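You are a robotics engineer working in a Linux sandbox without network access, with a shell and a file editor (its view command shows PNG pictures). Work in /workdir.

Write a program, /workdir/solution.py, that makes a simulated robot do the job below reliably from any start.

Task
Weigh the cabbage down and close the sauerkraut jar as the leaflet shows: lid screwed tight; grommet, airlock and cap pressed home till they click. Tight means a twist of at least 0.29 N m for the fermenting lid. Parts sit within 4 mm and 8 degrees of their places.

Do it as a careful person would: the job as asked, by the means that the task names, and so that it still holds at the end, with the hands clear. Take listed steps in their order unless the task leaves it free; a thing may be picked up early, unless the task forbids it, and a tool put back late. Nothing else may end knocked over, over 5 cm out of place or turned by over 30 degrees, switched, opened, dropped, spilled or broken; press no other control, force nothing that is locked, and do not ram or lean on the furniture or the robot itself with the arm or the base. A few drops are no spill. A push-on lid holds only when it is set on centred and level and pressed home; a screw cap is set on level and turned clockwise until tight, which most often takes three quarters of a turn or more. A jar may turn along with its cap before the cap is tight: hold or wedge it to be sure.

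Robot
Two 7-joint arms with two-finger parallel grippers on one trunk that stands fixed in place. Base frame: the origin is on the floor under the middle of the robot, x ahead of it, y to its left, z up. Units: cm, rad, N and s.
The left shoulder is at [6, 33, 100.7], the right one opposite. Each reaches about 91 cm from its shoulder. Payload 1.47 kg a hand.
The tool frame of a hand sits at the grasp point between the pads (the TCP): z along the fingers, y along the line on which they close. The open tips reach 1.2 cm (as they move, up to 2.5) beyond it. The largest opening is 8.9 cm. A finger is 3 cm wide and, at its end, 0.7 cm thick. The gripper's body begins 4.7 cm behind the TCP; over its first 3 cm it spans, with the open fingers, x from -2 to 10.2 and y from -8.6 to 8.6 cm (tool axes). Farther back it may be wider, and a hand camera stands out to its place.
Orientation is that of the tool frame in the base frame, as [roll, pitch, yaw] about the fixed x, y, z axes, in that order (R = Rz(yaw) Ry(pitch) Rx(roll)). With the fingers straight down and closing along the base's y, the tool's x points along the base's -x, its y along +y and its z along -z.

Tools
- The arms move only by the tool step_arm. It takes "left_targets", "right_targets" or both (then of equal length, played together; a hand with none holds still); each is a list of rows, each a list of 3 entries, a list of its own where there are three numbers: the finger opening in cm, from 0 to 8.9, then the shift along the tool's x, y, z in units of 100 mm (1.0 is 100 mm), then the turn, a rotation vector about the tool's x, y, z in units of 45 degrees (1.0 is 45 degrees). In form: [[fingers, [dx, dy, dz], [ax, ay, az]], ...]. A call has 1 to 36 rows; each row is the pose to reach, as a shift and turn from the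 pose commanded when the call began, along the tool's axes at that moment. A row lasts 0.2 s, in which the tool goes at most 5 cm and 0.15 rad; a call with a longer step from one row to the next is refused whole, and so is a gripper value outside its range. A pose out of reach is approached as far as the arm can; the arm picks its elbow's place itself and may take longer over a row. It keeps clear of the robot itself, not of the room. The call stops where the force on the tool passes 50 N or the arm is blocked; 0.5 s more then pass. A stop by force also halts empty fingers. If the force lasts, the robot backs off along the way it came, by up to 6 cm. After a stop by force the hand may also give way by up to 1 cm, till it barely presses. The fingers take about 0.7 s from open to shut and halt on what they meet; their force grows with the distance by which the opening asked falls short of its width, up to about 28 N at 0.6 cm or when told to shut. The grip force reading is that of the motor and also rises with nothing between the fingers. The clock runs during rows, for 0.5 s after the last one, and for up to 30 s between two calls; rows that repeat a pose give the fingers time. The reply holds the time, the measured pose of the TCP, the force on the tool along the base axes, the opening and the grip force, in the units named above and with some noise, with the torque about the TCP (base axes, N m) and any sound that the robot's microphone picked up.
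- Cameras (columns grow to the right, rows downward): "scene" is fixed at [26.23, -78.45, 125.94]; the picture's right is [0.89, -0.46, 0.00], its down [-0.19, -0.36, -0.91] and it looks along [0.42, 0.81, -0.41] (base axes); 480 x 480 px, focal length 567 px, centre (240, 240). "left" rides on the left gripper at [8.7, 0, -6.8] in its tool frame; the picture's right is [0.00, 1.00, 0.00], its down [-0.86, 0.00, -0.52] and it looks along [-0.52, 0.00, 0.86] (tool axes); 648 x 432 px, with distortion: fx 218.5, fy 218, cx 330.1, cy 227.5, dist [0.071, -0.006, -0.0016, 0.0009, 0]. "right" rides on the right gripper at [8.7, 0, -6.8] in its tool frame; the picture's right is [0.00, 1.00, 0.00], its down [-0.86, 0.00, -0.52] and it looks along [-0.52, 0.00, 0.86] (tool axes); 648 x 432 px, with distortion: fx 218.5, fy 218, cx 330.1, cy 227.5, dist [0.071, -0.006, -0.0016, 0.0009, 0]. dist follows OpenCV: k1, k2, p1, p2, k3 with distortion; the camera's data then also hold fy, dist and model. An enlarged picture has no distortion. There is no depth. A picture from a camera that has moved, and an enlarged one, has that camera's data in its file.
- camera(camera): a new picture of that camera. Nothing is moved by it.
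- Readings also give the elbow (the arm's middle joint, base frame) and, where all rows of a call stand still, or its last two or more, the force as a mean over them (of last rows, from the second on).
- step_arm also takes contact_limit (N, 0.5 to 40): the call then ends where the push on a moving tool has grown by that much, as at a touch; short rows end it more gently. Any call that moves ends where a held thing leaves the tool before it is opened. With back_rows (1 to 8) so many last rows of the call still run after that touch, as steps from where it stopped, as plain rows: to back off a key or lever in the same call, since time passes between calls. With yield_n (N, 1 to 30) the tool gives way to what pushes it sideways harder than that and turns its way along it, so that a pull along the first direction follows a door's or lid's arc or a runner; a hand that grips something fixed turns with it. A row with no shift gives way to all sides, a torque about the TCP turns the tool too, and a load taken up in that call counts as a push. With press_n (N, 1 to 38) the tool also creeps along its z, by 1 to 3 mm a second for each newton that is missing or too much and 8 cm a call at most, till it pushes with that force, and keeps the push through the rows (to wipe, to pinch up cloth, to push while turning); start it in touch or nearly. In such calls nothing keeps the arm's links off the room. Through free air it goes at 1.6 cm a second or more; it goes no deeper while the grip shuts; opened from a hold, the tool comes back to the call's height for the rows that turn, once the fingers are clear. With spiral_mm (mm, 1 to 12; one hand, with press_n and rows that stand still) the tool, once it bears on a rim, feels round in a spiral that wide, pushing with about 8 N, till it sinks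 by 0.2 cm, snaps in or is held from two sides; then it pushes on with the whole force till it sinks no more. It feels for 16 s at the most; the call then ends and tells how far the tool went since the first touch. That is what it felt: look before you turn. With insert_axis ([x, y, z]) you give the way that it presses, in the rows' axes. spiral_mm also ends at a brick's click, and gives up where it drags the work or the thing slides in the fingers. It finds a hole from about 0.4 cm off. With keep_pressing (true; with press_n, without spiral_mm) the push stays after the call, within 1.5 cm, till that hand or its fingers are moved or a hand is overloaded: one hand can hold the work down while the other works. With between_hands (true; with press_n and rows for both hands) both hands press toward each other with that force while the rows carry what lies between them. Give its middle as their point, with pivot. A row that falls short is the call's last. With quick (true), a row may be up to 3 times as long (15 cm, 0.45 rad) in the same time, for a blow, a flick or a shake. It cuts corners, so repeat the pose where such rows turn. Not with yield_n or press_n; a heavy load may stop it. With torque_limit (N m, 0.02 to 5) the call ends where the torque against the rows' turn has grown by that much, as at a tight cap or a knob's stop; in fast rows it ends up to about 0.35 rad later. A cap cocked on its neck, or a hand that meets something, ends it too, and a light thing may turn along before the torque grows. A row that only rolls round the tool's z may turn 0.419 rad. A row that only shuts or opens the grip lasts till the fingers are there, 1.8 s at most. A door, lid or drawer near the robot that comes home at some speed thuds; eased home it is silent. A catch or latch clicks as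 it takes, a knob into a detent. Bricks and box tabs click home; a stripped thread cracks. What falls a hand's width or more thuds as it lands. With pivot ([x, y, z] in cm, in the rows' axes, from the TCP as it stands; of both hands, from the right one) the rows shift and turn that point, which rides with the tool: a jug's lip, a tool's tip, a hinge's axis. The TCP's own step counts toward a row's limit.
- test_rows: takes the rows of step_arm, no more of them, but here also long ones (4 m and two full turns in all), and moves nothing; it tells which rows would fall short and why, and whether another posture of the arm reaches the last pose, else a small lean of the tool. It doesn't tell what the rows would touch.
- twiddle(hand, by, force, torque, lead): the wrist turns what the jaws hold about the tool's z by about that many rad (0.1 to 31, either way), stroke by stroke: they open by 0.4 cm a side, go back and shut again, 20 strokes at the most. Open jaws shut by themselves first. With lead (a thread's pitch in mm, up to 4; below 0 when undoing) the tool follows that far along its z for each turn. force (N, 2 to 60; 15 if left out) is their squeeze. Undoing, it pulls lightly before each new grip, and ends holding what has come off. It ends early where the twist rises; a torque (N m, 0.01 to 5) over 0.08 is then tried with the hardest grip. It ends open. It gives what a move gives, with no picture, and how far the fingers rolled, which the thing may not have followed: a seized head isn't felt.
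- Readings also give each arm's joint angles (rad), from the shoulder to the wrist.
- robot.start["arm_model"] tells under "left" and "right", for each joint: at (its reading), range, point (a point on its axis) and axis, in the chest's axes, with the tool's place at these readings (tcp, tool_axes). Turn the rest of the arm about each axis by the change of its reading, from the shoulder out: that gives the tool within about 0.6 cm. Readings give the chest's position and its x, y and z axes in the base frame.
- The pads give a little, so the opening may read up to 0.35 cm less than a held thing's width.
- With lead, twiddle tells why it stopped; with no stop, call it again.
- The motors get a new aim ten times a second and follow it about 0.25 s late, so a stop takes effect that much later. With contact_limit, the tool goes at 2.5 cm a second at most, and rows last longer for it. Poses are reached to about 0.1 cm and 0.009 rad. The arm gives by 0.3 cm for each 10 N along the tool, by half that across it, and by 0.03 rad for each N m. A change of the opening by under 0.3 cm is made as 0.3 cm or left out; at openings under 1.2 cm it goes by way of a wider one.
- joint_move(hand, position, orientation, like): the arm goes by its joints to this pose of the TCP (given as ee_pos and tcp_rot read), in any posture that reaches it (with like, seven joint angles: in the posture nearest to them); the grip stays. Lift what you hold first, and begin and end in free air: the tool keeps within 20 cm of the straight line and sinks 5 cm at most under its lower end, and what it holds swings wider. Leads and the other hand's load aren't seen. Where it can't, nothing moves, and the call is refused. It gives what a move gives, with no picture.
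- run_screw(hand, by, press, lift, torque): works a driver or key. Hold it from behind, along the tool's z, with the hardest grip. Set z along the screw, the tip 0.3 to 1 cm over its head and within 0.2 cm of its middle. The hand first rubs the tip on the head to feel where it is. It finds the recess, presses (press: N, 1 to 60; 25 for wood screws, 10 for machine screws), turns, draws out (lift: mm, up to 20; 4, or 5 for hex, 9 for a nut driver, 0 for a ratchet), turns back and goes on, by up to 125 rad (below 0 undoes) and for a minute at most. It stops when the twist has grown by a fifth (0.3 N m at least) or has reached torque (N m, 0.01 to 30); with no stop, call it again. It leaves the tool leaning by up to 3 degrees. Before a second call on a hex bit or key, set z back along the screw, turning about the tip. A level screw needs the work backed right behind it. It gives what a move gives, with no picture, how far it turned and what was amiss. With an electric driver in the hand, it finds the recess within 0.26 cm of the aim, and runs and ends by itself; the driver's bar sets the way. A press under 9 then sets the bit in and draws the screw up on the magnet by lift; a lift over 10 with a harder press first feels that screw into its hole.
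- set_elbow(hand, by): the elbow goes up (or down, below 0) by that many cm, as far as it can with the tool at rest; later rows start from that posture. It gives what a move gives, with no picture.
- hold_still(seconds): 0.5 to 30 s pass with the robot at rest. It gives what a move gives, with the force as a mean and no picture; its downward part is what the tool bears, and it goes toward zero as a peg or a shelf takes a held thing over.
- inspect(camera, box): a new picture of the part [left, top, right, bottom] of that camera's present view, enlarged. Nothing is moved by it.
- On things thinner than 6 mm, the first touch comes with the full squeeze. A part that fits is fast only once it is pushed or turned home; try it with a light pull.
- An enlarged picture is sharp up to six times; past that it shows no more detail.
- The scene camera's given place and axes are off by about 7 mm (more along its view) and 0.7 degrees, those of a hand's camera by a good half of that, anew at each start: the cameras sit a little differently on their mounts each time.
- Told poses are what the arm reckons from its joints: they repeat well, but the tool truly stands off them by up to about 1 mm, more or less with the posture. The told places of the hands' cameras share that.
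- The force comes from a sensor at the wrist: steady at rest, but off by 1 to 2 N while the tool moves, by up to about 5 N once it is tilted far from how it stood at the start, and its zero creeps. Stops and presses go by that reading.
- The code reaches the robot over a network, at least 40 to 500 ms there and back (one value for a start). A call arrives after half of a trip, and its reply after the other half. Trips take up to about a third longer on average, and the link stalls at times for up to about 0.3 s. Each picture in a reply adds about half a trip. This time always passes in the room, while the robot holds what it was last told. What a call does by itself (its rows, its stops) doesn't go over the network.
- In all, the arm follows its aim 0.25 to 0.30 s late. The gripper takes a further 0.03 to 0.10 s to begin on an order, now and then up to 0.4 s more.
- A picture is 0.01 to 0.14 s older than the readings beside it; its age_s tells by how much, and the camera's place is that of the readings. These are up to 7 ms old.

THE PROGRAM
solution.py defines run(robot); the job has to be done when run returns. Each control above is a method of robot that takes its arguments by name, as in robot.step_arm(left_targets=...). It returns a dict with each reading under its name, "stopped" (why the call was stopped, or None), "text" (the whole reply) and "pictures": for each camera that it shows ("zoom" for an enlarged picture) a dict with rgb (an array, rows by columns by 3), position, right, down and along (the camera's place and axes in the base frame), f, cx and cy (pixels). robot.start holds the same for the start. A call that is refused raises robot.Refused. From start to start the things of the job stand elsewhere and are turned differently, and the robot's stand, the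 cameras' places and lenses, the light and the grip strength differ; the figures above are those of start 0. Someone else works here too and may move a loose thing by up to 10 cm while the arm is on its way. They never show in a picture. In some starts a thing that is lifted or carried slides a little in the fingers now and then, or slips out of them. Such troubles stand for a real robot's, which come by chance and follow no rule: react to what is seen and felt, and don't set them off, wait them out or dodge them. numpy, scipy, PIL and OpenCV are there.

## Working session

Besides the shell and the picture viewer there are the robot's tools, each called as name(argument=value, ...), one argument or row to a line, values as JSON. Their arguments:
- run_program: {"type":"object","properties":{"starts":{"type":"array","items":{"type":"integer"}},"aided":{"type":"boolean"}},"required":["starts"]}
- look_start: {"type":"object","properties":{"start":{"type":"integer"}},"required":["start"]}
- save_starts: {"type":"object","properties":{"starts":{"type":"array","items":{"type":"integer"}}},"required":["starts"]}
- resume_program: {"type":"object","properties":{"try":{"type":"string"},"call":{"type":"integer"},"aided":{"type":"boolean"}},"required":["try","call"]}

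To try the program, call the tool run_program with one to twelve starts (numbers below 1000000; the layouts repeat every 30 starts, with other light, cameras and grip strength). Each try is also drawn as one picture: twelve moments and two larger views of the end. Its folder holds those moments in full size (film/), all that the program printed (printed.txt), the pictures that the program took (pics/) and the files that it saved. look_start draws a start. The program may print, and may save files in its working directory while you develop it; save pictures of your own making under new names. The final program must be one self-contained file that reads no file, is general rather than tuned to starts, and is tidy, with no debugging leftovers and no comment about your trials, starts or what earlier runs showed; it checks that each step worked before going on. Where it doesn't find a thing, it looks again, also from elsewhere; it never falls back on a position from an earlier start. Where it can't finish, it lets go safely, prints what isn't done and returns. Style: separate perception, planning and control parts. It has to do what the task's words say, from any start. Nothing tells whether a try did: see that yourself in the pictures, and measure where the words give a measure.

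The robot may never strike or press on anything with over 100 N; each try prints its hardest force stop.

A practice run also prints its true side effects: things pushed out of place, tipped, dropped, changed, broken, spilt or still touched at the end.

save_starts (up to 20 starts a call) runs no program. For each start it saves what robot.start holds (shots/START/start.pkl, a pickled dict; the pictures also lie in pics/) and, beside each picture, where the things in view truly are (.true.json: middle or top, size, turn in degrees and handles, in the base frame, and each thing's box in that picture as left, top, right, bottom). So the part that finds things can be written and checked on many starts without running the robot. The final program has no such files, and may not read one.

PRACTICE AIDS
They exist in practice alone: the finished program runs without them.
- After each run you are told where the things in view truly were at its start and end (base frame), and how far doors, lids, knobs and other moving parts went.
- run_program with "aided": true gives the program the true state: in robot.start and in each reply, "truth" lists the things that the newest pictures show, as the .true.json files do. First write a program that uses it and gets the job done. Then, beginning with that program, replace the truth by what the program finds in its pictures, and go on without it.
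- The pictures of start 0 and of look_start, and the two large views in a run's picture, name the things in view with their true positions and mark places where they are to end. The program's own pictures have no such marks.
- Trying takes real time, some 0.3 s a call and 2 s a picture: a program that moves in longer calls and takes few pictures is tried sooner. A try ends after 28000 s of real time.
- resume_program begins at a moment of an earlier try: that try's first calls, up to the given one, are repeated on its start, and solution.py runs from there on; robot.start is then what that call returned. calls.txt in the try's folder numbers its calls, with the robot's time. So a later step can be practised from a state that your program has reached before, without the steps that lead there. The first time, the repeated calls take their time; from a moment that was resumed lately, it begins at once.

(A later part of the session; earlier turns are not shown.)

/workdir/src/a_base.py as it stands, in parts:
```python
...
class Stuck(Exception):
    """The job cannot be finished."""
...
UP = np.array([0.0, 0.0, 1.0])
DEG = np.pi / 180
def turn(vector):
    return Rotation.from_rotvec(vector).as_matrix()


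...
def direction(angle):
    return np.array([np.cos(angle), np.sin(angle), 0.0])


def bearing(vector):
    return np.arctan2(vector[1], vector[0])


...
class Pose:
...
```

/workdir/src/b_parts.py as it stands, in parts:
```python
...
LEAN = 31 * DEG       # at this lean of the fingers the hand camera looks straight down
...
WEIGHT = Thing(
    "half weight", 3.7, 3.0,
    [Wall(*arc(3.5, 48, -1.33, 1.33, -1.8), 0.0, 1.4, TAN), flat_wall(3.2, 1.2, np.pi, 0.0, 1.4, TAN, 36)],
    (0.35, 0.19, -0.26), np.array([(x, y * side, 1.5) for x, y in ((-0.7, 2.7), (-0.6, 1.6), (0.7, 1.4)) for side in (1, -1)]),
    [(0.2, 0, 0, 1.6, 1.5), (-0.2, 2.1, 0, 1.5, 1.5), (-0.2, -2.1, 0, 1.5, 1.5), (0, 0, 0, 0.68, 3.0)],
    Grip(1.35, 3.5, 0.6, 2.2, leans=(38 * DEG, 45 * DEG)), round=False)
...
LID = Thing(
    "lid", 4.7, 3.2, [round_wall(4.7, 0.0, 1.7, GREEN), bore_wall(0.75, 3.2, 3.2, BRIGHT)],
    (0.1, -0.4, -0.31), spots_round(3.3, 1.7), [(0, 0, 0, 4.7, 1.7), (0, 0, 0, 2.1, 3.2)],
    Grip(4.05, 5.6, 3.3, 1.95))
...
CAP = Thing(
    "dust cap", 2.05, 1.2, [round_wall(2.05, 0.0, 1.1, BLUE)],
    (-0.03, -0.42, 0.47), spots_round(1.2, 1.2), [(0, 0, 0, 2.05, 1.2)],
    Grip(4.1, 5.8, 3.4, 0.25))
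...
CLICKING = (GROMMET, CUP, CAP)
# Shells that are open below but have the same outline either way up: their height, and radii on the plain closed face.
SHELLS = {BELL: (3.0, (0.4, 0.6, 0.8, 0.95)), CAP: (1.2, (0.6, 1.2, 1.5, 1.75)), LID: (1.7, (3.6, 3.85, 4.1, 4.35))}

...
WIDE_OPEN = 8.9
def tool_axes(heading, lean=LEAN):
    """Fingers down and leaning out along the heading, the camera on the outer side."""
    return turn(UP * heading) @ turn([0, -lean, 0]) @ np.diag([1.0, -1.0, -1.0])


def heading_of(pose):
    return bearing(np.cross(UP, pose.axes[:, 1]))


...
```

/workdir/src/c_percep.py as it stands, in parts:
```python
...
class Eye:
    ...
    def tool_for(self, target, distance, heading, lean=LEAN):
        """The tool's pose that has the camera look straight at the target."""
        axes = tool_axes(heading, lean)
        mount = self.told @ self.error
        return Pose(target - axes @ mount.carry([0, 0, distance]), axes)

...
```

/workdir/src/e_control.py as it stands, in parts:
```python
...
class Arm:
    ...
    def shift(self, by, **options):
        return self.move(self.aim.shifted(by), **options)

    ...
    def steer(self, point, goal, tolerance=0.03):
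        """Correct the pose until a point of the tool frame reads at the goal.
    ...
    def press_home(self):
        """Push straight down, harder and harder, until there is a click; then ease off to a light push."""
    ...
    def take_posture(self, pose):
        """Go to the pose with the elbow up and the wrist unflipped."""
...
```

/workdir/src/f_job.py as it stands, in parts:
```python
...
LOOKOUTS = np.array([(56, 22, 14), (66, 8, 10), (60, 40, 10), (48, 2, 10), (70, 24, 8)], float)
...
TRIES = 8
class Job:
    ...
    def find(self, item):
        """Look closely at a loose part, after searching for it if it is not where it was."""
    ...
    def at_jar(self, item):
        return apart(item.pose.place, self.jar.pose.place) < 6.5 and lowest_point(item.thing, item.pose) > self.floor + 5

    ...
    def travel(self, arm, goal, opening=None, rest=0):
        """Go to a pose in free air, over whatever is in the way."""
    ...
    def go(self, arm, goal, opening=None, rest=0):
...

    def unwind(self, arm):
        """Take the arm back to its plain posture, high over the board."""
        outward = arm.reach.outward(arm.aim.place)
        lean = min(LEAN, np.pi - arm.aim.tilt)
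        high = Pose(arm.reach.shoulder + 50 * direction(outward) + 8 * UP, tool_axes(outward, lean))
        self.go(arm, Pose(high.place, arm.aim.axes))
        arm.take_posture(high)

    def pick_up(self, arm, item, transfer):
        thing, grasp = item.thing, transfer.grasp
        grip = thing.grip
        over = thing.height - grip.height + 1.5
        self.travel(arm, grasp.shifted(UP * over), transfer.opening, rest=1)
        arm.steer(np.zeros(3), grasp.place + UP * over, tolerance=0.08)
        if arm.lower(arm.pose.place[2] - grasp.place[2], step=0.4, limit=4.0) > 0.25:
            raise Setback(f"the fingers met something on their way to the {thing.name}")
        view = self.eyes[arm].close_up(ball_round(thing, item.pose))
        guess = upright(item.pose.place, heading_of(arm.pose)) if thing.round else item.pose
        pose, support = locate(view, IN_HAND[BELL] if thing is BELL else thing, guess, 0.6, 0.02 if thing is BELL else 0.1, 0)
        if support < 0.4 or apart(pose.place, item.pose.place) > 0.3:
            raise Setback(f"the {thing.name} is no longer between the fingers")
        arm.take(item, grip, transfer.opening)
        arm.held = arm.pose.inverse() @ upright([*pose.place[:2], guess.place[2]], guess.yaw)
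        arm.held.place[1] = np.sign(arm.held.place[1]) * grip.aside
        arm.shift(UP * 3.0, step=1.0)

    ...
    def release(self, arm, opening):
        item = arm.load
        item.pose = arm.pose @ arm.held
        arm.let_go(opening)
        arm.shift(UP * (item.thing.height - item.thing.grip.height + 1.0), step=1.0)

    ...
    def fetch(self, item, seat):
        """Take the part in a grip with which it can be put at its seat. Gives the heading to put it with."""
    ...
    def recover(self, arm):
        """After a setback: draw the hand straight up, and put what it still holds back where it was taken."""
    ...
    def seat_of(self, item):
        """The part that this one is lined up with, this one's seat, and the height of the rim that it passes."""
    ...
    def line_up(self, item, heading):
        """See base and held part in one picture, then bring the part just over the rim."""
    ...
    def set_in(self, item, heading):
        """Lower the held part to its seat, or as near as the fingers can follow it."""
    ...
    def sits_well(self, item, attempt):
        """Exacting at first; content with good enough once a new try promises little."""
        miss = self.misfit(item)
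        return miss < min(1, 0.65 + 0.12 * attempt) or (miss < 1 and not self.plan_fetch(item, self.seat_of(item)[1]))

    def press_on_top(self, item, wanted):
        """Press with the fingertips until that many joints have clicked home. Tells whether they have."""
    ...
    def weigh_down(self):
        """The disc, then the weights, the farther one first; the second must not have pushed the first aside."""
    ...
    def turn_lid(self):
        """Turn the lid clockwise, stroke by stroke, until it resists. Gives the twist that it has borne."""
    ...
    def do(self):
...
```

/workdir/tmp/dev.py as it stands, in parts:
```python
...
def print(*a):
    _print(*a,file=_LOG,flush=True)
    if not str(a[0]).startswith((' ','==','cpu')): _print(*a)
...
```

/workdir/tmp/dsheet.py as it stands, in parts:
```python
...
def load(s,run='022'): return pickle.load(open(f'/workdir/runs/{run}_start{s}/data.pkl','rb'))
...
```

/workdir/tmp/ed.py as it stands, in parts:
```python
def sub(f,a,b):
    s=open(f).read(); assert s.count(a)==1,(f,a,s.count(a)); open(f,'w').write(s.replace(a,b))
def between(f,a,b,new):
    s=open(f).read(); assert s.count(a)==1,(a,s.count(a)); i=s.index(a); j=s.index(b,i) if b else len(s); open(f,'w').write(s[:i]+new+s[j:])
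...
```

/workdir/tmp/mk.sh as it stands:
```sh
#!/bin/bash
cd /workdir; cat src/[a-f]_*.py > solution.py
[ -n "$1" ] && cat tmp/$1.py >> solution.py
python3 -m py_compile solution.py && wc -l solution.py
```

```bash
cd /workdir; sed -n 340,700p src/f_job.py; cat tmp/dev.py
```

```text
        arm.take(item, grip, transfer.opening)
        arm.held = arm.pose.inverse() @ upright([*pose.place[:2], guess.place[2]], guess.yaw)
        arm.held.place[1] = np.sign(arm.held.place[1]) * grip.aside
        arm.shift(UP * 3.0, step=1.0)

    def tool_to_put(self, arm, goal, heading):
        """The tool's pose that has the held part level at the goal."""
        hold = arm.held.inverse()
        yaw = heading - heading_of(hold) if arm.load.thing.round else goal.yaw
        return upright(goal.place, yaw) @ hold

    def check_hold(self, arm, view):
        """Measure how the part sits in the fingers, in case it has slid."""
        thing, tool = arm.load.thing, arm.pose
        pose, support = locate_held(view, thing, tool @ arm.held, heading_of(tool))
        if support > 0.45:
            arm.held = tool.inverse() @ pose

    def put_down(self, arm, goal, heading):
        """Stand the held part on the board."""
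        item, clear = arm.load, 1.0
        self.travel(arm, self.tool_to_put(arm, goal, heading).shifted(UP * (clear + 1)), rest=1)
        self.check_hold(arm, self.eyes[arm].close_up(ball_round(item.thing, arm.pose @ arm.held)))
        arm.move(self.tool_to_put(arm, goal, heading).shifted(UP * clear), step=0.5, rest=1)
        arm.steer(arm.held.place, goal.place + UP * clear, tolerance=0.06)
        arm.lower(clear + 0.6, step=0.25)
        self.release(arm, item.thing.grip.opening)
        item.pose = upright([*item.pose.place[:2], goal.place[2]], item.pose.yaw)

    def release(self, arm, opening):
        item = arm.load
        item.pose = arm.pose @ arm.held
        arm.let_go(opening)
        arm.shift(UP * (item.thing.height - item.thing.grip.height + 1.0), step=1.0)

    def stand_up(self, arm, item):
        """Tip a fallen part back onto its foot, or at least lay it so that this can be done next."""
        thing, tubes = item.thing, self.tubes(without=item)
        spots = free_spots(self.board, thing.extent, tubes)[:10]
        stands = [self.find_rack(item)] if thing is CUP else spots
        plan = plan_tipping(arm.reach, thing, item.pose, tubes, self.ground_under(item), stands, spots)
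        if not plan:
            raise Stuck(f"the {thing.name} has fallen where the hand cannot take it")
        way = plan.grasp.up
        self.travel(arm, plan.grasp.shifted(-APPROACH * way), plan.grip.opening, rest=1)
        arm.steer(np.zeros(3), plan.grasp.place - APPROACH * way, tolerance=0.08)
        if arm.lower(APPROACH, step=0.4, limit=4.0, way=way) > 0.3:
            arm.shift(-APPROACH * way)
            raise Setback(f"the fingers met something on their way to the {thing.name}")
        arm.take(item, plan.grip, plan.grip.opening)
        arm.held = plan.grasp.inverse() @ item.pose
        arm.shift(UP * 3.0, step=1.0)
        self.travel(arm, plan.put.shifted(UP * 3.0), rest=1)
        self.set_down(arm, plan.put)
        item.pose = upright(plan.spot)
        if (arm.pose @ arm.held).tilt > 35 * DEG and thing.grip.width != plan.grip.width:
            arm.load, arm.order = None, plan.grip.opening      # a finger inside it must not hook it as it drops
            arm.shift(-2.5 * direction(bearing(plan.put.up)), step=1.3)
        arm.let_go(plan.grip.opening)
        arm.shift(-APPROACH * plan.put.up, step=0.7)

    @staticmethod
    def set_down(arm, tool):
        """Lower the tool to the pose; where the held part catches on a hole's edge, feel round for the hole."""
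        for offset in [np.zeros(3), *arc(0.3, 6)[0]]:
            arm.move(tool.shifted(offset + UP * 2.6), step=0.7, rest=1)
            arm.steer(np.zeros(3), tool.place + offset + UP * 2.6, tolerance=0.06)
            if arm.lower(2.8, step=0.2) < 1.0:
                return
        raise Setback(f"the {arm.load.thing.name} could not be set down")

    def find_rack(self, item):
        """The place of the part's foot once it stands in its hole again."""
        if item not in self.racks:
            raise Stuck(f"there is no stand for the {item.thing.name}")
        hole = upright([*self.racks[item][:2], self.floor + RACK_HEIGHT])
        self.hover_over(self.right, hole.place, 15)
        pose, support = locate(self.eyes[self.right].close_up((hole.place, 3.0)), RACK_HOLE, hole, 1.5, loose_z=0.05)
        self.racks[item] = np.array([*(pose if support > ENOUGH_OUTLINE else hole).place[:2], self.floor + IN_RACK[item.thing]])
        return self.racks[item]

    def ground_under(self, item):
        return min(self.floor, lowest_point(item.thing, item.pose) + 0.1)

    def fetch(self, item, seat):
        """Take the part in a grip with which it can be put at its seat. Gives the heading to put it with."""
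        arm, shunned = self.right, []
        for _ in range(TRIES):
            try:
                self.find(item)
                if item.fallen:
                    self.stand_up(arm, item)
                    continue
                transfer = self.plan_fetch(item, seat, shunned)
                if not transfer:
                    raise Stuck(f"the {item.thing.name} cannot be reached")
                shunned.append(heading_of(transfer.grasp))
                self.pick_up(arm, item, transfer)
                if transfer.goal is seat:
                    return transfer.heading
                self.put_down(arm, transfer.goal, transfer.heading)
                shunned.clear()
            except Setback as setback:
                print(f"Trying again: {setback}.")
                self.recover(arm)
        raise Stuck(f"the {item.thing.name} could not be picked up")

    def plan_fetch(self, item, seat, shunned=()):
        return plan_fetch(self.right.reach, item.thing, item.pose, seat, self.tubes(without=item), self.board, shunned)

    def recover(self, arm):
        """After a setback: draw the hand straight up, and put what it still holds back where it was taken."""
        item = arm.load
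        if item and not arm.pinches(arm.grip):
            lost = arm.pose @ arm.held
            arm.load = arm.held = None
            item.pose, item.fallen = upright(lost.place, lost.yaw), True
            if not self.at_jar(item):
                item.pose.place[2] = self.floor
        arm.shift(UP * 4, step=1.0)
        if arm.load:
            try:
                self.travel(arm, arm.taken_at.shifted(UP * 3.0), rest=1)
                self.set_down(arm, arm.taken_at)
            except Setback:
                if not arm.pinches(arm.grip):
                    return self.recover(arm)
                arm.lower(arm.pose.place[2] - self.floor)
            item.pose = arm.pose @ arm.held
            arm.let_go(arm.grip.width + 0.8)
            arm.shift(UP * 4, step=1.0)

    # ---- Fitting the parts ----

    def seat_of(self, item):
        """The part that this one is lined up with, this one's seat, and the height of the rim that it passes."""
        thing, jar = item.thing, self.jar.pose
        base = next(other for other in [self.jar] + self.items if other.thing is SEATS[thing][0])
        seat = upright([*base.pose.place[:2], jar.place[2] + SEATS[thing][1]])
        if thing is WEIGHT:
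            other, = (weight for weight in self.weights if weight is not item)
            facing = other.pose.yaw + np.pi if other.fitted else item.pose.yaw
            yaw = min((jar.yaw + side * np.pi / 2 for side in (1, -1)), key=lambda a: abs(wrap(a - facing)))
            seat = upright(seat.place + PEG_FROM_AXIS * direction(yaw), yaw)
        return base, seat, base.pose.place[2] + base.thing.height

    @staticmethod
    def measure_base(base, view):
        pose, support = locate(view, base.thing, base.pose, 0.5, loose_z=0.05)
        if support > 0.3:
            base.pose = Pose(np.array([*pose.place[:2], base.pose.place[2]]), base.pose.axes)

    def line_up(self, item, heading):
        """See base and held part in one picture, then bring the part just over the rim."""
        arm, eye = self.right, self.eyes[self.right]
        base, seat, rim = self.seat_of(item)
        tool = self.tool_to_put(arm, seat, heading).shifted(UP * (rim + 1.8 - seat.place[2]))
        camera = (tool @ eye.told @ eye.error).place
        self.travel(arm, tool.shifted((base.pose.place - camera) * [1, 1, 0]), rest=3)
        view = eye.close_up(ball_round(item.thing, arm.pose @ arm.held),
                            (base.pose.place + UP * base.thing.height, base.thing.radius + 0.8))
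        self.check_hold(arm, view)
        self.measure_base(base, view)
        _, seat, rim = self.seat_of(item)
        over = upright([*seat.place[:2], rim + 0.35], seat.yaw)
        tool = self.tool_to_put(arm, over, heading)
        arm.move(tool.shifted(UP * 1.2), tool, step=1.0, rest=2)
        arm.steer(arm.held.place, over.place)
        return seat, rim

    def set_in(self, item, heading):
        """Lower the held part to its seat, or as near as the fingers can follow it."""
        arm, thing = self.right, item.thing
        for attempt in range(6):
            seat, rim = self.line_up(item, heading)
            if attempt > 1:
                arm.steer(arm.held.place, (arm.pose @ arm.held).place + 0.08 * direction(attempt * np.pi / 2))
            tubes, opening = self.tubes(without=item), round(thing.grip.width + 0.1, 1)
            depths = np.arange(0, (arm.pose @ arm.held).place[2] - seat.place[2] + 0.6, 0.05)
            cramped = [d for d in depths if room(arm.pose.shifted(-UP * d), opening, tubes) < -0.02]
            left = arm.lower(cramped[0] - 0.1 if cramped and thing in (WEIGHT, BELL) else depths[-1])
            if thing in (GROMMET, CUP) and (arm.pose @ arm.held).place[2] > seat.place[2] + 0.3:
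                arm.ease_in(6)
            foot = (arm.pose @ arm.held).place[2]
            if left < 0.15 or foot < (rim - 0.05 if thing is RING else seat.place[2] + min(0.7, (rim - seat.place[2]) / 2)):
                return
            print(f"The {thing.name} has caught on the rim; lining it up again.")
            arm.shift(UP * (rim + 1.5 - foot), step=0.7)
        raise Setback(f"the {thing.name} does not go in")

    def misfit(self, item):
        """Look how far the part is from its seat: 0 is just there, and 1 is barely good enough."""
        seat = self.seat_of(item)[1]
        pose, support = locate(self.look_at_jar(), item.thing, seat, 0.8, loose_z=0.4)
        if support < 0.45:
            return np.inf
        high = pose.place[2] - seat.place[2] - (0.0 if item.thing is RING else 0.15)
        askew = 0.0 if item.thing.round else abs(wrap(pose.yaw - seat.yaw))
        miss = max(apart(pose.place, seat.place) / 0.35, high / 0.4, -high / 1.2, askew / (6.5 * DEG))
        item.pose = upright([*pose.place[:2], seat.place[2]], pose.yaw) if abs(high) < 0.3 or miss < 1 else pose
        return miss

    def sits_well(self, item, attempt):
        """Exacting at first; content with good enough once a new try promises little."""
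        miss = self.misfit(item)
        return miss < min(1, 0.65 + 0.12 * attempt) or (miss < 1 and not self.plan_fetch(item, self.seat_of(item)[1]))

    def press_on_top(self, item, wanted):
        """Press with the fingertips until that many joints have clicked home. Tells whether they have."""
        arm = self.right
        for _ in range(3):
            if self.link.latched >= wanted:
                break
            opening = 2.7 if item.thing is CUP else 0.8
            top = item.pose.place + UP * item.thing.height
            outward = arm.reach.outward(top)
            tool = grip_pose(Grip(opening, opening, opening, 0.0), top + 0.1 * direction(outward), outward, LEAN, 1)
            self.travel(arm, tool.shifted(UP * 0.8), opening, rest=2)
            arm.steer(np.zeros(3), tool.place + UP * 0.8)
            arm.lower(1.3)
            arm.press_home()
            arm.move(tool.shifted(UP * 2), step=0.7)
        return self.link.latched >= wanted

    def fit(self, item):
        """Bring a part to its seat and, if it is one that clicks, press it home."""
        arm, thing = self.right, item.thing
        wanted = CLICKING.index(thing) + 1 if thing in CLICKING else 0
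        for attempt in range(TRIES):
            try:
                if not item.pose:
                    self.find(item)
                self.set_in(item, self.fetch(item, self.seat_of(item)[1]))
                if self.link.latched < wanted and thing is not CAP:
                    arm.press_home()
                self.release(arm, thing.grip.width + (0.35 if thing is WEIGHT else 0.8))
            except Setback as setback:
                print(f"Trying again: {setback}.")
                self.recover(arm)
            if item.pose and self.at_jar(item):
                if self.sits_well(item, attempt) and self.press_on_top(item, wanted):
                    item.fitted, item.fallen = True, False
                    return
                print(f"The {thing.name} does not sit right yet.")
        raise Stuck(f"the {thing.name} could not be fitted")

    def weigh_down(self):
        """The disc, then the weights, the farther one first; the second must not have pushed the first aside."""
        self.fit(self.disc)
        weights = sorted(self.weights, key=lambda item: -apart(item.pose.place, self.right.reach.shoulder) if item.pose else 0)
        for weight in weights:
            self.fit(weight)
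        for weight in weights:
            if 1 < self.misfit(weight) < np.inf and self.plan_fetch(weight, self.seat_of(weight)[1]):
                weight.fitted = False
                self.fit(weight)

    def turn_lid(self):
        """Turn the lid clockwise, stroke by stroke, until it resists. Gives the twist that it has borne."""
        arm, lid, grip = self.right, self.lid, LID.grip
        axis, lowest = lid.pose.place, self.seat_of(lid)[1].place[2] - LID_TRAVEL
        lean, headings = plan_strokes(arm.reach, grip, axis)
        first, sweep = headings[-1], headings[-1] - headings[0]
        self.travel(arm, grip_pose(grip, axis + 3 * UP, first, lean, 1), grip.opening)
        arm.move(grip_pose(grip, axis, first, lean, 1), step=0.5, contact_limit=5)
        firm_strokes, best = 0, 0.0
        for _ in range(30):
            helping = firm_strokes > 1      # the fingertips' friction on the lid's top adds to a weak grip
            if helping:
                arm.lower(0.9, step=0.1, limit=2.0)
            idle = arm.resting_twist(3 if firm_strokes else 1)
            arm.set_fingers(grip.order)
            if not arm.pinches(grip):
                arm.set_fingers(grip.opening)
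                raise Setback("the fingers missed the lid's knob")
            arm.move(arm.bearing_down(arm.aim, 1.4 if helping else 0.3), step=0.5)
            sink = np.clip(axis[2] - lowest, 0, THREAD_PITCH * sweep / (2 * np.pi))
            stopped = firm_strokes or arm.wind(axis, -sweep, sink, rest=1, torque_limit=0.3)
            twist = arm.wring(axis, idle, AIMED_TWIST) if stopped or arm.twist - idle > 0.15 else 0.0
            firm_strokes, best = (firm_strokes + 1, max(best, twist)) if twist > 0.1 else (0, 0.0)
            axis[2] -= sink * (first - heading_of(arm.pose)) / sweep
            arm.move(arm.pose, step=0.5)
            arm.set_fingers(grip.opening)
            if best >= AIMED_TWIST or firm_strokes > 5:
                break
            arm.move(grip_pose(grip, axis, heading_of(arm.aim), lean, 1), grip_pose(grip, axis, first, lean, 1))
        arm.shift(UP * 3, step=1.0)
        return best

    def tighten_lid(self):
        lid = self.lid
        for _ in range(3):
            try:
                twist = self.turn_lid()
            except Setback as setback:
                print(f"Trying again: {setback}.")
                self.recover(self.right)
                twist = 0.0
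            lowest = self.seat_of(lid)[1].place[2] - LID_TRAVEL
            pose, support = locate(self.look_at_jar(), LID, lid.pose, 1.0, loose_z=0.4)
            if support > ENOUGH_OUTLINE:
                lid.pose = upright([*pose.place[:2], np.clip(pose.place[2], lowest, lowest + LID_TRAVEL)])
            if twist >= TIGHT_TWIST and lid.pose.place[2] < lowest + 0.35:
                lid.pose.place[2] = lowest
                print(f"The lid is tight; it bore {twist:.2f} N m.")
                return
        raise Stuck("the lid is not tight")

    def do(self):
        self.get_bearings()
        self.weigh_down()
        self.fit(self.ring)
        self.fit(self.lid)
        self.tighten_lid()
        for item in (self.grommet, self.cup, self.bell, self.cap):
            self.fit(item)

    def finish(self):
        arm = self.right
        if arm.load:
            self.recover(arm)
        if self.board is not None:
            self.survey(LOOKOUTS[0])


def run(robot):
    job = Job(robot)
    try:
        job.do()
        print("The jar is closed.")
    except (Stuck, Setback, robot.Refused) as trouble:
        missing = ", ".join(item.thing.name for item in job.items if not item.fitted)
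        print(f"Not finished: {trouble}. Not fitted: {missing or 'nothing'}.")
    job.finish()

# ---------------- dev wrapper (not in the final program) ----------------
import sys as _sys, time as _time, pickle as _pickle
np.set_printoptions(precision=2,suppress=True,linewidth=170)
_T={'truth':None,'n':0,'t':0,'views':[]}
_NAMES={'jar':'sauerkraut jar','lid':'fermenting lid','grommet':'rubber grommet','cabbage':'sauerkraut jar'}
_LOG=open('log.txt','w'); _print=print
def print(*a):
    _print(*a,file=_LOG,flush=True)
    if not str(a[0]).startswith((' ','==','cpu')): _print(*a)
_call=Link.call
def _c(self,name,**kw):
    try: r=_call(self,name,**kw)
    except self.Refused as e: print('      REFUSED',name,str(e)[:300],self.readings['right_joint angles']); raise
    _T['n']+=1; _T['t']=r.get('time_s',_T['t'])
    if r.get('pictures'): _T['truth']=r.get('truth'); _T['pic']=_T['n']; _T['last']=list(r['pictures'].values())[0]
    ex=[l.split('; the comm')[0].replace('the force on the tool changed by as much as was asked','CONTACT') for l in r['text'].split('\n') if name in('step_arm','joint_move') and not l.startswith(('left_','right_','chest','time_s','right joints allow','left joints allow','stops so far'))]
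    if ex: print(f'      [{_T["n"]}]',ex,'z',r['right_ee_pos'][2])
    return r
Link.call=_c
def _true(thing,pose):
    c=[t for t in _T['truth'] or [] if t['name']==_NAMES.get(thing.name,thing.name)]
    if not c: return ''
    mid=pose.carry([.25 if thing is WEIGHT else 0,0,thing.height/2]); t=min(c,key=lambda t:np.linalg.norm(t['centre']-mid))
    return f"err {mid-t['centre']} Ttilt {t.get('tilt')}"+(f" Tyaw {t['yaw']}" if thing is WEIGHT else '')
_locate=locate
def locate(view,thing,guess,*a,**k):
    p,s=_locate(view,thing,guess,*a,**k); who=_sys._getframe(1).f_code.co_name
    if who=='<listcomp>': who=_sys._getframe(2).f_code.co_name
    if who not in('notice',):
        print(f'   [{_T["n"]}] {who[:11]:11s} {thing.name[-7:]:7s} {p.place} s {s:.2f} d {p.place-guess.place} tilt {p.tilt/DEG:.1f}'+(f' yaw {p.yaw/DEG:.1f}' if not thing.round else ''),_true(thing,p))
    return p,s
_lh=locate_held
def locate_held(view,thing,guess,*a):
    p,s=_lh(view,thing,guess,*a)
    print(f'   [{_T["n"]}] HELD        {thing.name[-7:]:7s} {p.place} s {s:.2f} d {p.place-guess.place} tilt {p.tilt/DEG:.1f}'+(f' yaw {p.yaw/DEG:.1f}' if not thing.round else ''),_true(thing,p))
    return p,s
_view=Eye._view
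def _v(self,pic):
    v=_view(self,pic)
    _T['views'].append(dict(n=_T['n'],meta={k:x for k,x in pic.items() if k!='rgb'},cam=(v.camera.place,v.camera.axes),tool=(self.arm.pose.place,self.arm.pose.axes),width=self.arm.width,truth=_T['truth'],who=_sys._getframe(2).f_code.co_name,held=None if not self.arm.load else (self.arm.load.thing.name,self.arm.held.place,self.arm.held.axes)))
    return v
Eye._view=_v
def _wrap(cls,name,fmt):
    f=getattr(cls,name)
    def g(self,*a,**k):
        if name in('fit','find'): _T['target']=a[0].thing
        if name=='fit': print(f'== fit {a[0].thing.name} t {_T["t"]} call {_T["n"]}')
        r=f(self,*a,**k)
        if fmt and fmt(self,a,r): print(f'   [{_T["n"]}] {name}',fmt(self,a,r))
        return r
    setattr(cls,name,g)
_wrap(Job,'fit',None); _wrap(Job,'find',None)
_wrap(Job,'calibrate',lambda s,a,r:(s.eyes[a[0]].error.place,turn_of(s.eyes[a[0]].error.axes)/DEG,a[1].pose.place))
_wrap(Job,'read_label',lambda s,a,r:(s.jar.pose.place,s.jar.pose.yaw/DEG,len(s.board)))
_wrap(Job,'pick_up',lambda s,a,r:f'h {heading_of(a[2].grasp)/DEG:.0f}->{a[2].heading/DEG:.0f} lean {180-a[2].grasp.tilt/DEG:.0f} goal {a[2].goal.place} merit {a[2].merit:.1f} w {a[0].width} f {a[0]._reading("gripper_force")} q {a[0]._reading("joint angles")[[2,4,5]]}')
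_wrap(Arm,'lower',lambda s,a,r:f'left {r:.2f} foot {(s.pose@s.held).place if s.held else None}' if s.held or r>.1 else '')
_wrap(Arm,'ease_in',lambda s,a,r:f'foot {(s.pose@s.held).place if s.held else None}')
_wrap(Arm,'press_home',lambda s,a,r:f'latched {s.link.latched} foot {(s.pose@s.held).place if s.held else s.pose.place}')
_study=study
def study(views,thing,near):
    p,s=_study(views,thing,near)
    print(f'   [{_T["n"]}] STUDY {thing.name} mid {thing.middle(p)} tilt {p.tilt/DEG:.1f} az {bearing(p.up)/DEG:.0f} score {s:.2f} open {openness(views,thing,p) if thing in SHELLS else 0:.2f}',_true(thing,p)); return p,s
_pt=plan_tipping
def plan_tipping(reach,thing,pose,*a):
    t=_time.process_time(); r=_pt(reach,thing,pose,*a)
    ln=lambda T:'h %.0f lean %.0f'%(heading_of(T)/DEG,np.arctan2(T.up@direction(heading_of(T)),-T.up[2])/DEG)
    if r: e=r.put@r.grasp.inverse()@pose; print(f'   TIP {thing.name} {pose.tilt/DEG:.0f}->{e.tilt/DEG:.0f} w {r.grip.width} {ln(r.grasp)} -> {ln(r.put)} spot {r.spot} drop {lowest_point(thing,e)-r.spot[2]:.2f} merit {r.merit:.1f} cpu {_time.process_time()-t:.1f}')
    return r
_wrap(Arm,'take',lambda s,a,r:f'w {s.width} f {s._reading("gripper_force")} q {s._reading("joint angles")}' if a[0].fallen else '')
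_solve=solve_mount
def solve_mount(S,*a):
    r=_solve(S,*a); print('   mount miss %.3f'%r[2],len(S),a,r[1]); return r
_wrap(Job,'unwind',lambda s,a,r:str(a[0]._reading('joint angles')))
_unw=Job.unwind
def _u(self,arm): print('   UNWIND from',arm._reading('joint angles')); return _unw(self,arm)
Job.unwind=_u
_play=Arm.play
def _p(self,poses,**o):
    r=_play(self,poses,**o); f=_sys._getframe(1)
    while f.f_code.co_name not in('press_home','turn_lid','run') and f.f_back: f=f.f_back
    if f.f_code.co_name=='press_home': print('        push',self.force,'z',self.pose.place[2],'lag %.2f'%(self.pose.place[2]-min(p.place[2] for p in poses)))
    if f.f_code.co_name=='turn_lid' and self.order==LID.grip.order and len(poses)>3 or f.f_code.co_name=='turn_lid' and self.twist>.1: print(f'        h {heading_of(self.pose)/DEG:.0f} z {self.pose.place[2]} Tz {self.twist} F {self._reading("wrist_force")} w {self.width}')
    return r
Arm.play=_p
def _pp(p): return None if p is None else (p.place.copy(),p.axes.copy())
def _save(job,tag):
    its=job.items+[job.jar]
    _pickle.dump(dict(items=[(_pp(i.pose),None,{k:v for k,v in vars(i).items() if k not in('thing','pose','home')}) for i in its],board=job.board,racks={its.index(k):v for k,v in job.racks.items()},
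        eyes=[(_pp(e.told),_pp(e.error),{k:v for k,v in e.lens.items()}) for e in job.eyes.values()],arms=[(_pp(a.aim),a.order,a.reach.__dict__) for a in (job.right,job.left)],tag=tag,latched=job.link.latched),open(f'ck_{_T["n"]}_{tag.replace(" ","_")}.pkl','wb'))
def _load(job):
    d=_T['resume']; its=job.items+[job.jar]
    for i,(p,h,v) in zip(its,d['items']): i.pose=p and Pose(*p); vars(i).update(v)
    job.link.latched=d['latched']; job.board=d['board']; job.racks={its[k]:v for k,v in d['racks'].items()}
    for e,(t,er,l) in zip(job.eyes.values(),d['eyes']): e.told,e.error,e.lens=Pose(*t),Pose(*er),l
    for a,(aim,o,r) in zip((job.right,job.left),d['arms']): a.aim,a.order=Pose(*aim),o; a.reach.__dict__.update(r)
_gb,_fit,_tl=Job.get_bearings,Job.fit,Job.tighten_lid
Job.get_bearings=lambda s:_load(s) if 'resume' in _T else _gb(s)
def _f(s,item):
    if item.fitted: return
    _save(s,item.thing.name); _fit(s,item)
def _t(s):
    if 'resume' in _T and _T['resume']['tag'] in('grommet','airlock cup','float bell','dust cap'): return
    _save(s,'tighten'); _tl(s)
Job.fit,Job.tighten_lid=_f,_t
_run=run
def run(robot):
    t=_time.process_time()
    if robot.start['time_s']>0:
        _T['resume']=_pickle.load(open('/workdir/tmp/resume.pkl','rb'))
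        robot.start['pictures']={s:e[2] for s,e in zip(('right','left'),_T['resume']['eyes'])}
    try: _run(robot)
    finally:
        _pickle.dump(_T['views'],open('views.pkl','wb')); print('cpu %.0f s'%(_time.process_time()-t))
```

```bash
cd /workdir; cat tmp/ed.py; cat tmp/an.py; ls shots | tr '\n' ' '; ls runs | tr '\n' ' '; python3 - <<'E'
import json,glob
for s in (0,3,7,12,19,33,47):
    fs=glob.glob(f'shots/{s}/pics/*scene*.true.json')
    if fs:
        t=json.load(open(fs[0])); t=t if isinstance(t,list) else t.get('things',t)
        print(s,[(x['name'][:6],x.get('centre'),x.get('yaw')) for x in t if x['name'][:4] in('saue','ferm','dust')])
E
```

```text
def sub(f,a,b):
    s=open(f).read(); assert s.count(a)==1,(f,a,s.count(a)); open(f,'w').write(s.replace(a,b))
def between(f,a,b,new):
    s=open(f).read(); assert s.count(a)==1,(a,s.count(a)); i=s.index(a); j=s.index(b,i) if b else len(s); open(f,'w').write(s[:i]+new+s[j:])
A,P,C,PL,E,J,D=['/workdir/src/'+n+'.py' for n in ('a_base','b_parts','c_percep','d_plan','e_control','f_job')]+['/workdir/tmp/dev.py']
"""anomalies in the dev logs of a run"""
import sys,glob,re,numpy as np
for d in sorted(glob.glob(f'/workdir/runs/{sys.argv[1]}*')):
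    print('#####',d.split('/')[-1]); L=open(d+'/log.txt').read().split('\n'); tz=[]; last=''; snaps=[]
    for i,l in enumerate(L):
        show=False
        m=re.search(r'\] (\S+) +.*? s (\d\.\d+) d \[(.*?)\].*?(?:err \[(.*?)\] Ttilt (\S+))?(?: Tyaw (\S+))?\s*$',l)
        if m:
            who=m[1]; s=float(m[2]); dd=np.array(m[3].split(),float); e=np.array(m[4].split(),float) if m[4] else np.zeros(3)
            if who=='sight': show=s<.7
            else:
                show=s<(.4 if who=='measure_bas' else .62) or np.abs(e[:2]).max()>.2 or abs(e[2])>(.4 if who=='measure' else .28) or (m[5] not in(None,'0','1')) or (who in('HELD','misfit') and np.abs(dd).max()>.25)
                if m[6]:
                    y=float(re.search(r' yaw (\S+)',l)[1]); 
                    if abs((y-float(m[6])+180)%360-180)>2.5: show=True
                    if who=='misfit' and abs(abs(y)-90)>2.5: show=True
        elif 'Tz' in l: tz.append(re.search(r'Tz (\S+)',l)[1])
        elif 'push [' in l: pass
        elif 'heard: snap' in l: snaps.append(re.sub(r'push \[ *\S+ +\S+ +(\S+?) *\] z \S+',r'\1N',L[i+1].strip())+(' BLK' if 'blocked' in l else '')+(' !'+l if 'pop' in l else ''))
        elif l.startswith('      ['): show='CONTACT' not in l and 'torque grew' not in l
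        elif l.startswith('   UNW'): show=True
        elif l.startswith(('   ','==','cpu')): show=False
        else: show=bool(l.strip())
        if l.startswith('== fit'): last=l
        if show: print(re.sub(r' +',' ',l)[:170])
    print('  Tz',' '.join(tz[-5:]),'| snaps',snaps)
0 1 10 11 12 13 14 15 16 17 18 19 2 3 30 31 32 33 34 35 36 37 38 39 4 40 41 42 43 44 45 46 47 48 49 5 6 7 8 9 002_start0 004_start1 005_start0 006_start11 007_start11 008_start11 009_start11 010_start11 011_start0 012_start0 013_start0 014_start0 015_start0 016_start0 017_start0 018_start0 019_start0 020_start0 021_start0 022_start13 022_start2 022_start3 022_start5 022_start7 022_start8 023_start2 024_start2 025_start2 026_start2 027_start2 028_start2 029_start0 029_start11 029_start13 029_start5 030_start1 030_start13 030_start3 030_start4 030_start6 030_start7 030_start8 030_start9 031_start13 032_start10 032_start12 032_start14 032_start15 032_start16 032_start17 032_start18 032_start3 033_start18 033_start3 034_start3 035_start3 036_start3 037_start3 038_start3 039_start3 040_start10 040_start18 041_start18 042_start18 043_start18 044_start18 0 [('fermen', [62.5, -19.8, 76.6], -90.0), ('dust c', [66.5, -31.2, 75.6], -90.0)]
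3 [('fermen', [62.5, -19.8, 76.6], -90.0), ('dust c', [66.5, -31.2, 75.6], -90.0), ('sauerk', [81.5, -9.0, 81.3], -90.0)]
7 [('fermen', [62.5, -19.8, 76.6], -90.0), ('dust c', [66.5, -31.2, 75.6], -90.0)]
12 [('fermen', [62.5, -19.8, 76.6], -90.0), ('dust c', [66.5, -31.2, 75.6], -90.0)]
19 [('fermen', [62.5, -19.8, 76.6], -90.0), ('dust c', [66.5, -31.2, 75.6], -90.0)]
33 [('fermen', [62.5, -19.8, 76.6], -90.0), ('dust c', [66.5, -31.2, 75.6], -90.0)]
47 [('fermen', [62.5, -19.8, 76.6], -90.0), ('dust c', [66.5, -31.2, 75.6], -90.0)]
```

```bash
cd /workdir; cp -r src tmp/src_ctx5; python3 - <<'E'
exec(open('tmp/ed.py').read())
sub(P,", LID: (1.7, (3.6, 3.85, 4.1, 4.35))}","}")
between(J,"    def unwind(self, arm):","    def pick_up(",'''    def unwind(self, arm):
        """Take the arm back to its plain posture, high over the board."""
        outward = arm.reach.outward(arm.aim.place)
        high = Pose(arm.reach.shoulder + 50 * direction(outward) + 8 * UP, tool_axes(outward, min(LEAN, np.pi - arm.aim.tilt)))
        self.go(arm, Pose(high.place, turn(UP * (outward - heading_of(arm.aim))) @ arm.aim.axes))
        arm.take_posture(high)

''')
sub(J,'''        if (arm.pose @ arm.held).tilt > 35 * DEG and thing.grip.width != plan.grip.width:
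            arm.load, arm.order = None, plan.grip.opening      # a finger inside it must not hook it as it drops
            arm.shift(-2.5 * direction(bearing(plan.put.up)), step=1.3)
''','')
between(J,"    def fit(self, item):","    def weigh_down(",'''    def deliver(self, item, joints):
        """Fetch the part, set it in, and press it while fewer than that many joints have clicked home."""
        arm, thing = self.right, item.thing
        if not item.pose:
            self.find(item)
        self.set_in(item, self.fetch(item, self.seat_of(item)[1]))
        if self.link.latched < joints and thing is not CAP:
            arm.press_home()
        self.release(arm, thing.grip.width + (0.35 if thing is WEIGHT else 0.8))

    def attempt(self, step, *arguments):
        """Run a step and give its result; after a setback, get the hand free and give None."""
        try:
            return step(*arguments)
        except Setback as setback:
            print(f"Trying again: {setback}.")
            self.recover(self.right)
            return None

    def fit(self, item):
        """Bring a part to its seat and, if it is one that clicks, press it home."""
        joints = CLICKING.index(item.thing) + 1 if item.thing in CLICKING else 0
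        for count in range(TRIES):
            self.attempt(self.deliver, item, joints)
            if item.pose and self.at_jar(item):
                if self.attempt(self.sits_well, item, count) and self.attempt(self.press_on_top, item, joints):
                    item.fitted, item.fallen = True, False
                    return
                print(f"The {item.thing.name} does not sit right yet.")
        raise Stuck(f"the {item.thing.name} could not be fitted")

''')
sub(J,'''            try:
                twist = self.turn_lid()
            except Setback as setback:
                print(f"Trying again: {setback}.")
                self.recover(self.right)
                twist = 0.0
''','''            twist = self.attempt(self.turn_lid) or 0.0
''')
sub(J,'''    def sits_well(self, item, attempt):''','''    def sits_well(self, item, count):''')
sub(J,"0.65 + 0.12 * attempt","0.65 + 0.12 * count")
sub(J,"    def press_on_top(self, item, wanted):","    def press_on_top(self, item, joints):")
sub(J,'''            if self.link.latched >= wanted:
                break''','''            if self.link.latched >= joints:
                break''')
sub(J,"return self.link.latched >= wanted","return self.link.latched >= joints")
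sub(J,'''        for attempt in range(6):
            seat, rim = self.line_up(item, heading)
            if attempt > 1:
                arm.steer(arm.held.place, (arm.pose @ arm.held).place + 0.08 * direction(attempt * np.pi / 2))''','''        for count in range(6):
            seat, rim = self.line_up(item, heading)
            if count > 1:
                arm.steer(arm.held.place, (arm.pose @ arm.held).place + 0.08 * direction(count * np.pi / 2))''')
between(J,"            self.fit(item)\n\n    def finish",None,'''            self.fit(item)
        self.withdraw()
        if self.link.latched < len(CLICKING):
            raise Stuck("a joint of the airlock has come loose")

    def withdraw(self):
        """Set down what the hand holds, and take it clear of the work."""
        arm = self.right
        if arm.load:
            self.recover(arm)
        if self.board is not None:
            self.travel(arm, self.eyes[arm].tool_for(arm.reach.shoulder + LOOKOUTS[0], 0, 0.0), WIDE_OPEN)


def run(robot):
    job = Job(robot)
    troubles = (Stuck, Setback, robot.Refused)
    try:
        job.do()
        print("The jar is closed.")
    except troubles as trouble:
        missing = ", ".join(item.thing.name for item in job.items if not item.fitted)
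        print(f"Not finished: {trouble}. Not fitted: {missing or 'nothing'}.")
        try:
            job.withdraw()
        except troubles as trouble:
            print(f"The hand could not be withdrawn: {trouble}.")
''')
E
tmp/mk.sh dev
```

```text
2051 solution.py
```

run_program(
  starts=[12,14],
  aided=true,
)

```text
start 12: the program ran to its end; ended at 695 s after 373 calls; force stops 0; side effects: none; picture: runs/045_start12/film.png
truly, at the start (base frame, cm): press disc middle [62.5, 3.5, 76.7], turned -90.0 degrees; half weight middle [62.5, 12.4, 76.5], turned -90.0 degrees; half weight middle [73.0, 12.4, 76.5], turned -90.0 degrees; sealing ring middle [62.5, -7.6, 75.4], turned -90.0 degrees; float bell middle [60.0, -29.0, 76.5], turned -90.0 degrees; fermenting lid middle [62.5, -19.8, 76.6], turned -90.0 degrees; rubber grommet middle [74.0, -25.0, 77.4], turned -90.0 degrees; airlock cup middle [74.0, -30.8, 78.9], turned -90.0 degrees; dust cap middle [66.5, -31.2, 75.6], turned -90.0 degrees
truly, at the end (base frame, cm): press disc middle [81.4, -9.0, 85.3], turned -94.0 degrees; half weight middle [81.6, -6.9, 85.4], turned 88.0 degrees; half weight middle [81.4, -11.0, 85.4], turned -89.0 degrees; sealing ring middle [81.5, -9.0, 87.3], turned -91.0 degrees; float bell middle [81.4, -9.0, 93.1], turned -90.0 degrees; fermenting lid middle [81.5, -9.0, 88.0], turned 176.0 degrees; rubber grommet middle [81.5, -9.0, 89.6], turned -61.0 degrees; airlock cup middle [81.5, -9.0, 92.2], turned -89.0 degrees; dust cap middle [81.5, -9.0, 95.5], turned -90.0 degrees; slate slab middle [73.5, -9.0, 75.7], turned -90.0 degrees; sauerkraut jar middle [81.5, -9.0, 81.3], turned -93.0 degrees
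Trying again: the half weight slipped out of the fingers.
Trying again: the half weight is no longer between the fingers.
The lid is tight; it bore 0.49 N m.
The jar is closed.

start 14: the program ran to its end; ended at 625 s after 323 calls; force stops 0; side effects: none; picture: runs/045_start14/film.png
truly, at the start (base frame, cm): press disc middle [62.5, 3.5, 76.7], turned -90.0 degrees; half weight middle [62.5, 12.4, 76.5], turned -90.0 degrees; half weight middle [73.0, 12.4, 76.5], turned -90.0 degrees; sealing ring middle [62.5, -7.6, 75.4], turned -90.0 degrees; float bell middle [60.0, -29.0, 76.5], turned -90.0 degrees; fermenting lid middle [62.5, -19.8, 76.6], turned -90.0 degrees; rubber grommet middle [74.0, -25.0, 77.4], turned -90.0 degrees; airlock cup middle [74.0, -30.8, 78.9], turned -90.0 degrees; dust cap middle [66.5, -31.2, 75.6], turned -90.0 degrees
truly, at the end (base frame, cm): press disc middle [81.5, -9.1, 85.3], turned -94.0 degrees; half weight middle [81.7, -7.0, 85.4], turned 85.0 degrees; half weight middle [81.3, -11.1, 85.4], turned -96.0 degrees; sealing ring middle [81.6, -9.1, 87.3], turned -88.0 degrees; float bell middle [81.5, -9.0, 93.1], turned -96.0 degrees; fermenting lid middle [81.5, -9.0, 88.0], turned 172.0 degrees; rubber grommet middle [81.5, -9.0, 89.7], turned -65.0 degrees; airlock cup middle [81.5, -9.0, 92.2], turned -89.0 degrees; dust cap middle [81.5, -9.0, 95.5], turned -90.0 degrees; slate slab middle [73.5, -9.0, 75.7], turned -90.0 degrees; sauerkraut jar middle [81.5, -9.0, 81.3], turned -94.0 degrees
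The lid is tight; it bore 0.45 N m.
The jar is closed.
```

```bash
cd /workdir; python3 tmp/an.py 045
```

```text
##### 045_start12
Trying again: the half weight slipped out of the fingers.
 [58] ['stopped in row 1 (right hand): the held thing left the tool'] z 83.22
 [73] pick_up weight [72.44 12.13 74.83] s 0.00 d [-0.4 -0.5 0. ] tilt 0.0 yaw -91.9 err [ 5.93 4.28 -0.17] Ttilt 0 Tyaw -94.0
Trying again: the half weight is no longer between the fingers.
 [99] misfit weight [ 81.43 -10.75 83.66] s 0.98 d [-0.09 0.08 -0.02] tilt 0.0 yaw -86.0 err [-0.06 0. -0.24] Ttilt 0 Tyaw -86.0
 [110] HELD weight [63.38 12.25 76.93] s 0.94 d [-0.04 0.01 0.02] tilt 0.1 yaw 30.0 err [-0.1 -0.02 -0.17] Ttilt 2 Tyaw 30.0
 [143] misfit weight [ 81.46 -10.78 83.62] s 0.96 d [-0.06 0.06 -0.06] tilt 0.0 yaw -86.1 err [-0.03 -0.03 -0.28] Ttilt 0 Tyaw -86.0
 [177] HELD lid [ 77.71 -10.31 89.09] s 0.92 d [-0.05 0.02 -0.31] tilt 2.8 err [ 0.03 0.06 -0.31] Ttilt 5
The lid is tight; it bore 0.49 N m.
The jar is closed.
  Tz 0.2 0.22 0.5 0.49 -0.13 | snaps ['20.33N lag 2.39', '20.7N lag 3.87', '14.91N lag 1.67']
##### 045_start14
 [64] misfit weight [ 81.49 -10.89 83.46] s 0.95 d [-0.01 -0.08 -0.18] tilt 0.0 yaw -92.8 err [ 0.08 -0.04 -0.44] Ttilt 0 Tyaw -93.0
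 [96] HELD weight [ 80.91 -10.69 89.29] s 0.90 d [ 0.03 -0.02 0.01] tilt 0.3 yaw 88.2 err [ 0.11 0.07 -0.31] Ttilt 1 Tyaw 88.0
 [109] misfit weight [ 81.49 -10.87 83.41] s 0.93 d [ 0.03 -0.04 -0.23] tilt 0.0 yaw -92.6 err [ 0.08 -0.02 -0.49] Ttilt 0 Tyaw -93.0
 [121] HELD ng ring [ 79.83 -13.82 89.28] s 0.99 d [0.34 0.15 0.04] tilt 0.4 err [ 0.12 0.08 -0.27] Ttilt 1
The lid is tight; it bore 0.45 N m.
 [237] misfit grommet [81.61 -8.97 88.45] s 1.00 d [ 0.03 0.02 -0.08] tilt 0.0 err [ 0.11 0.03 -0.3 ] Ttilt 0
 [275] HELD at bell [ 78.21 -10.47 97.41] s 0.96 d [-0.03 0.02 -0. ] tilt 0.1 err [ 0.11 0.03 -0.29] Ttilt 0
The jar is closed.
  Tz -0.02 0.23 0.46 0.45 0.15 | snaps ['14.65N lag 1.81', '18.66N lag 2.36', '20.14N lag 3.09']
```

View /workdir/runs/045_start12/film.png

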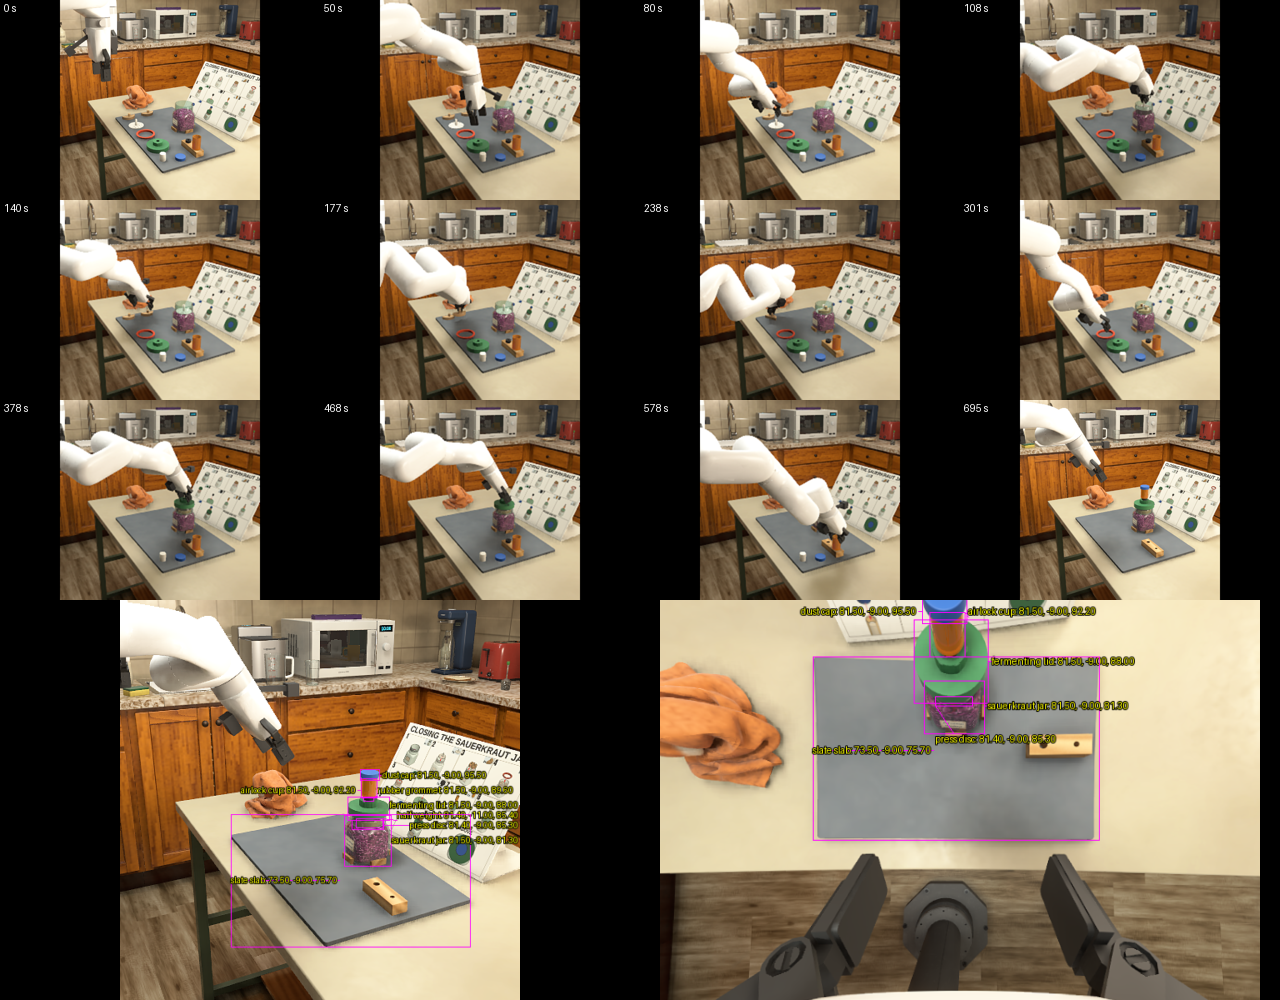

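```bash
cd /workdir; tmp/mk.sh
```

```text
1937 solution.py
```

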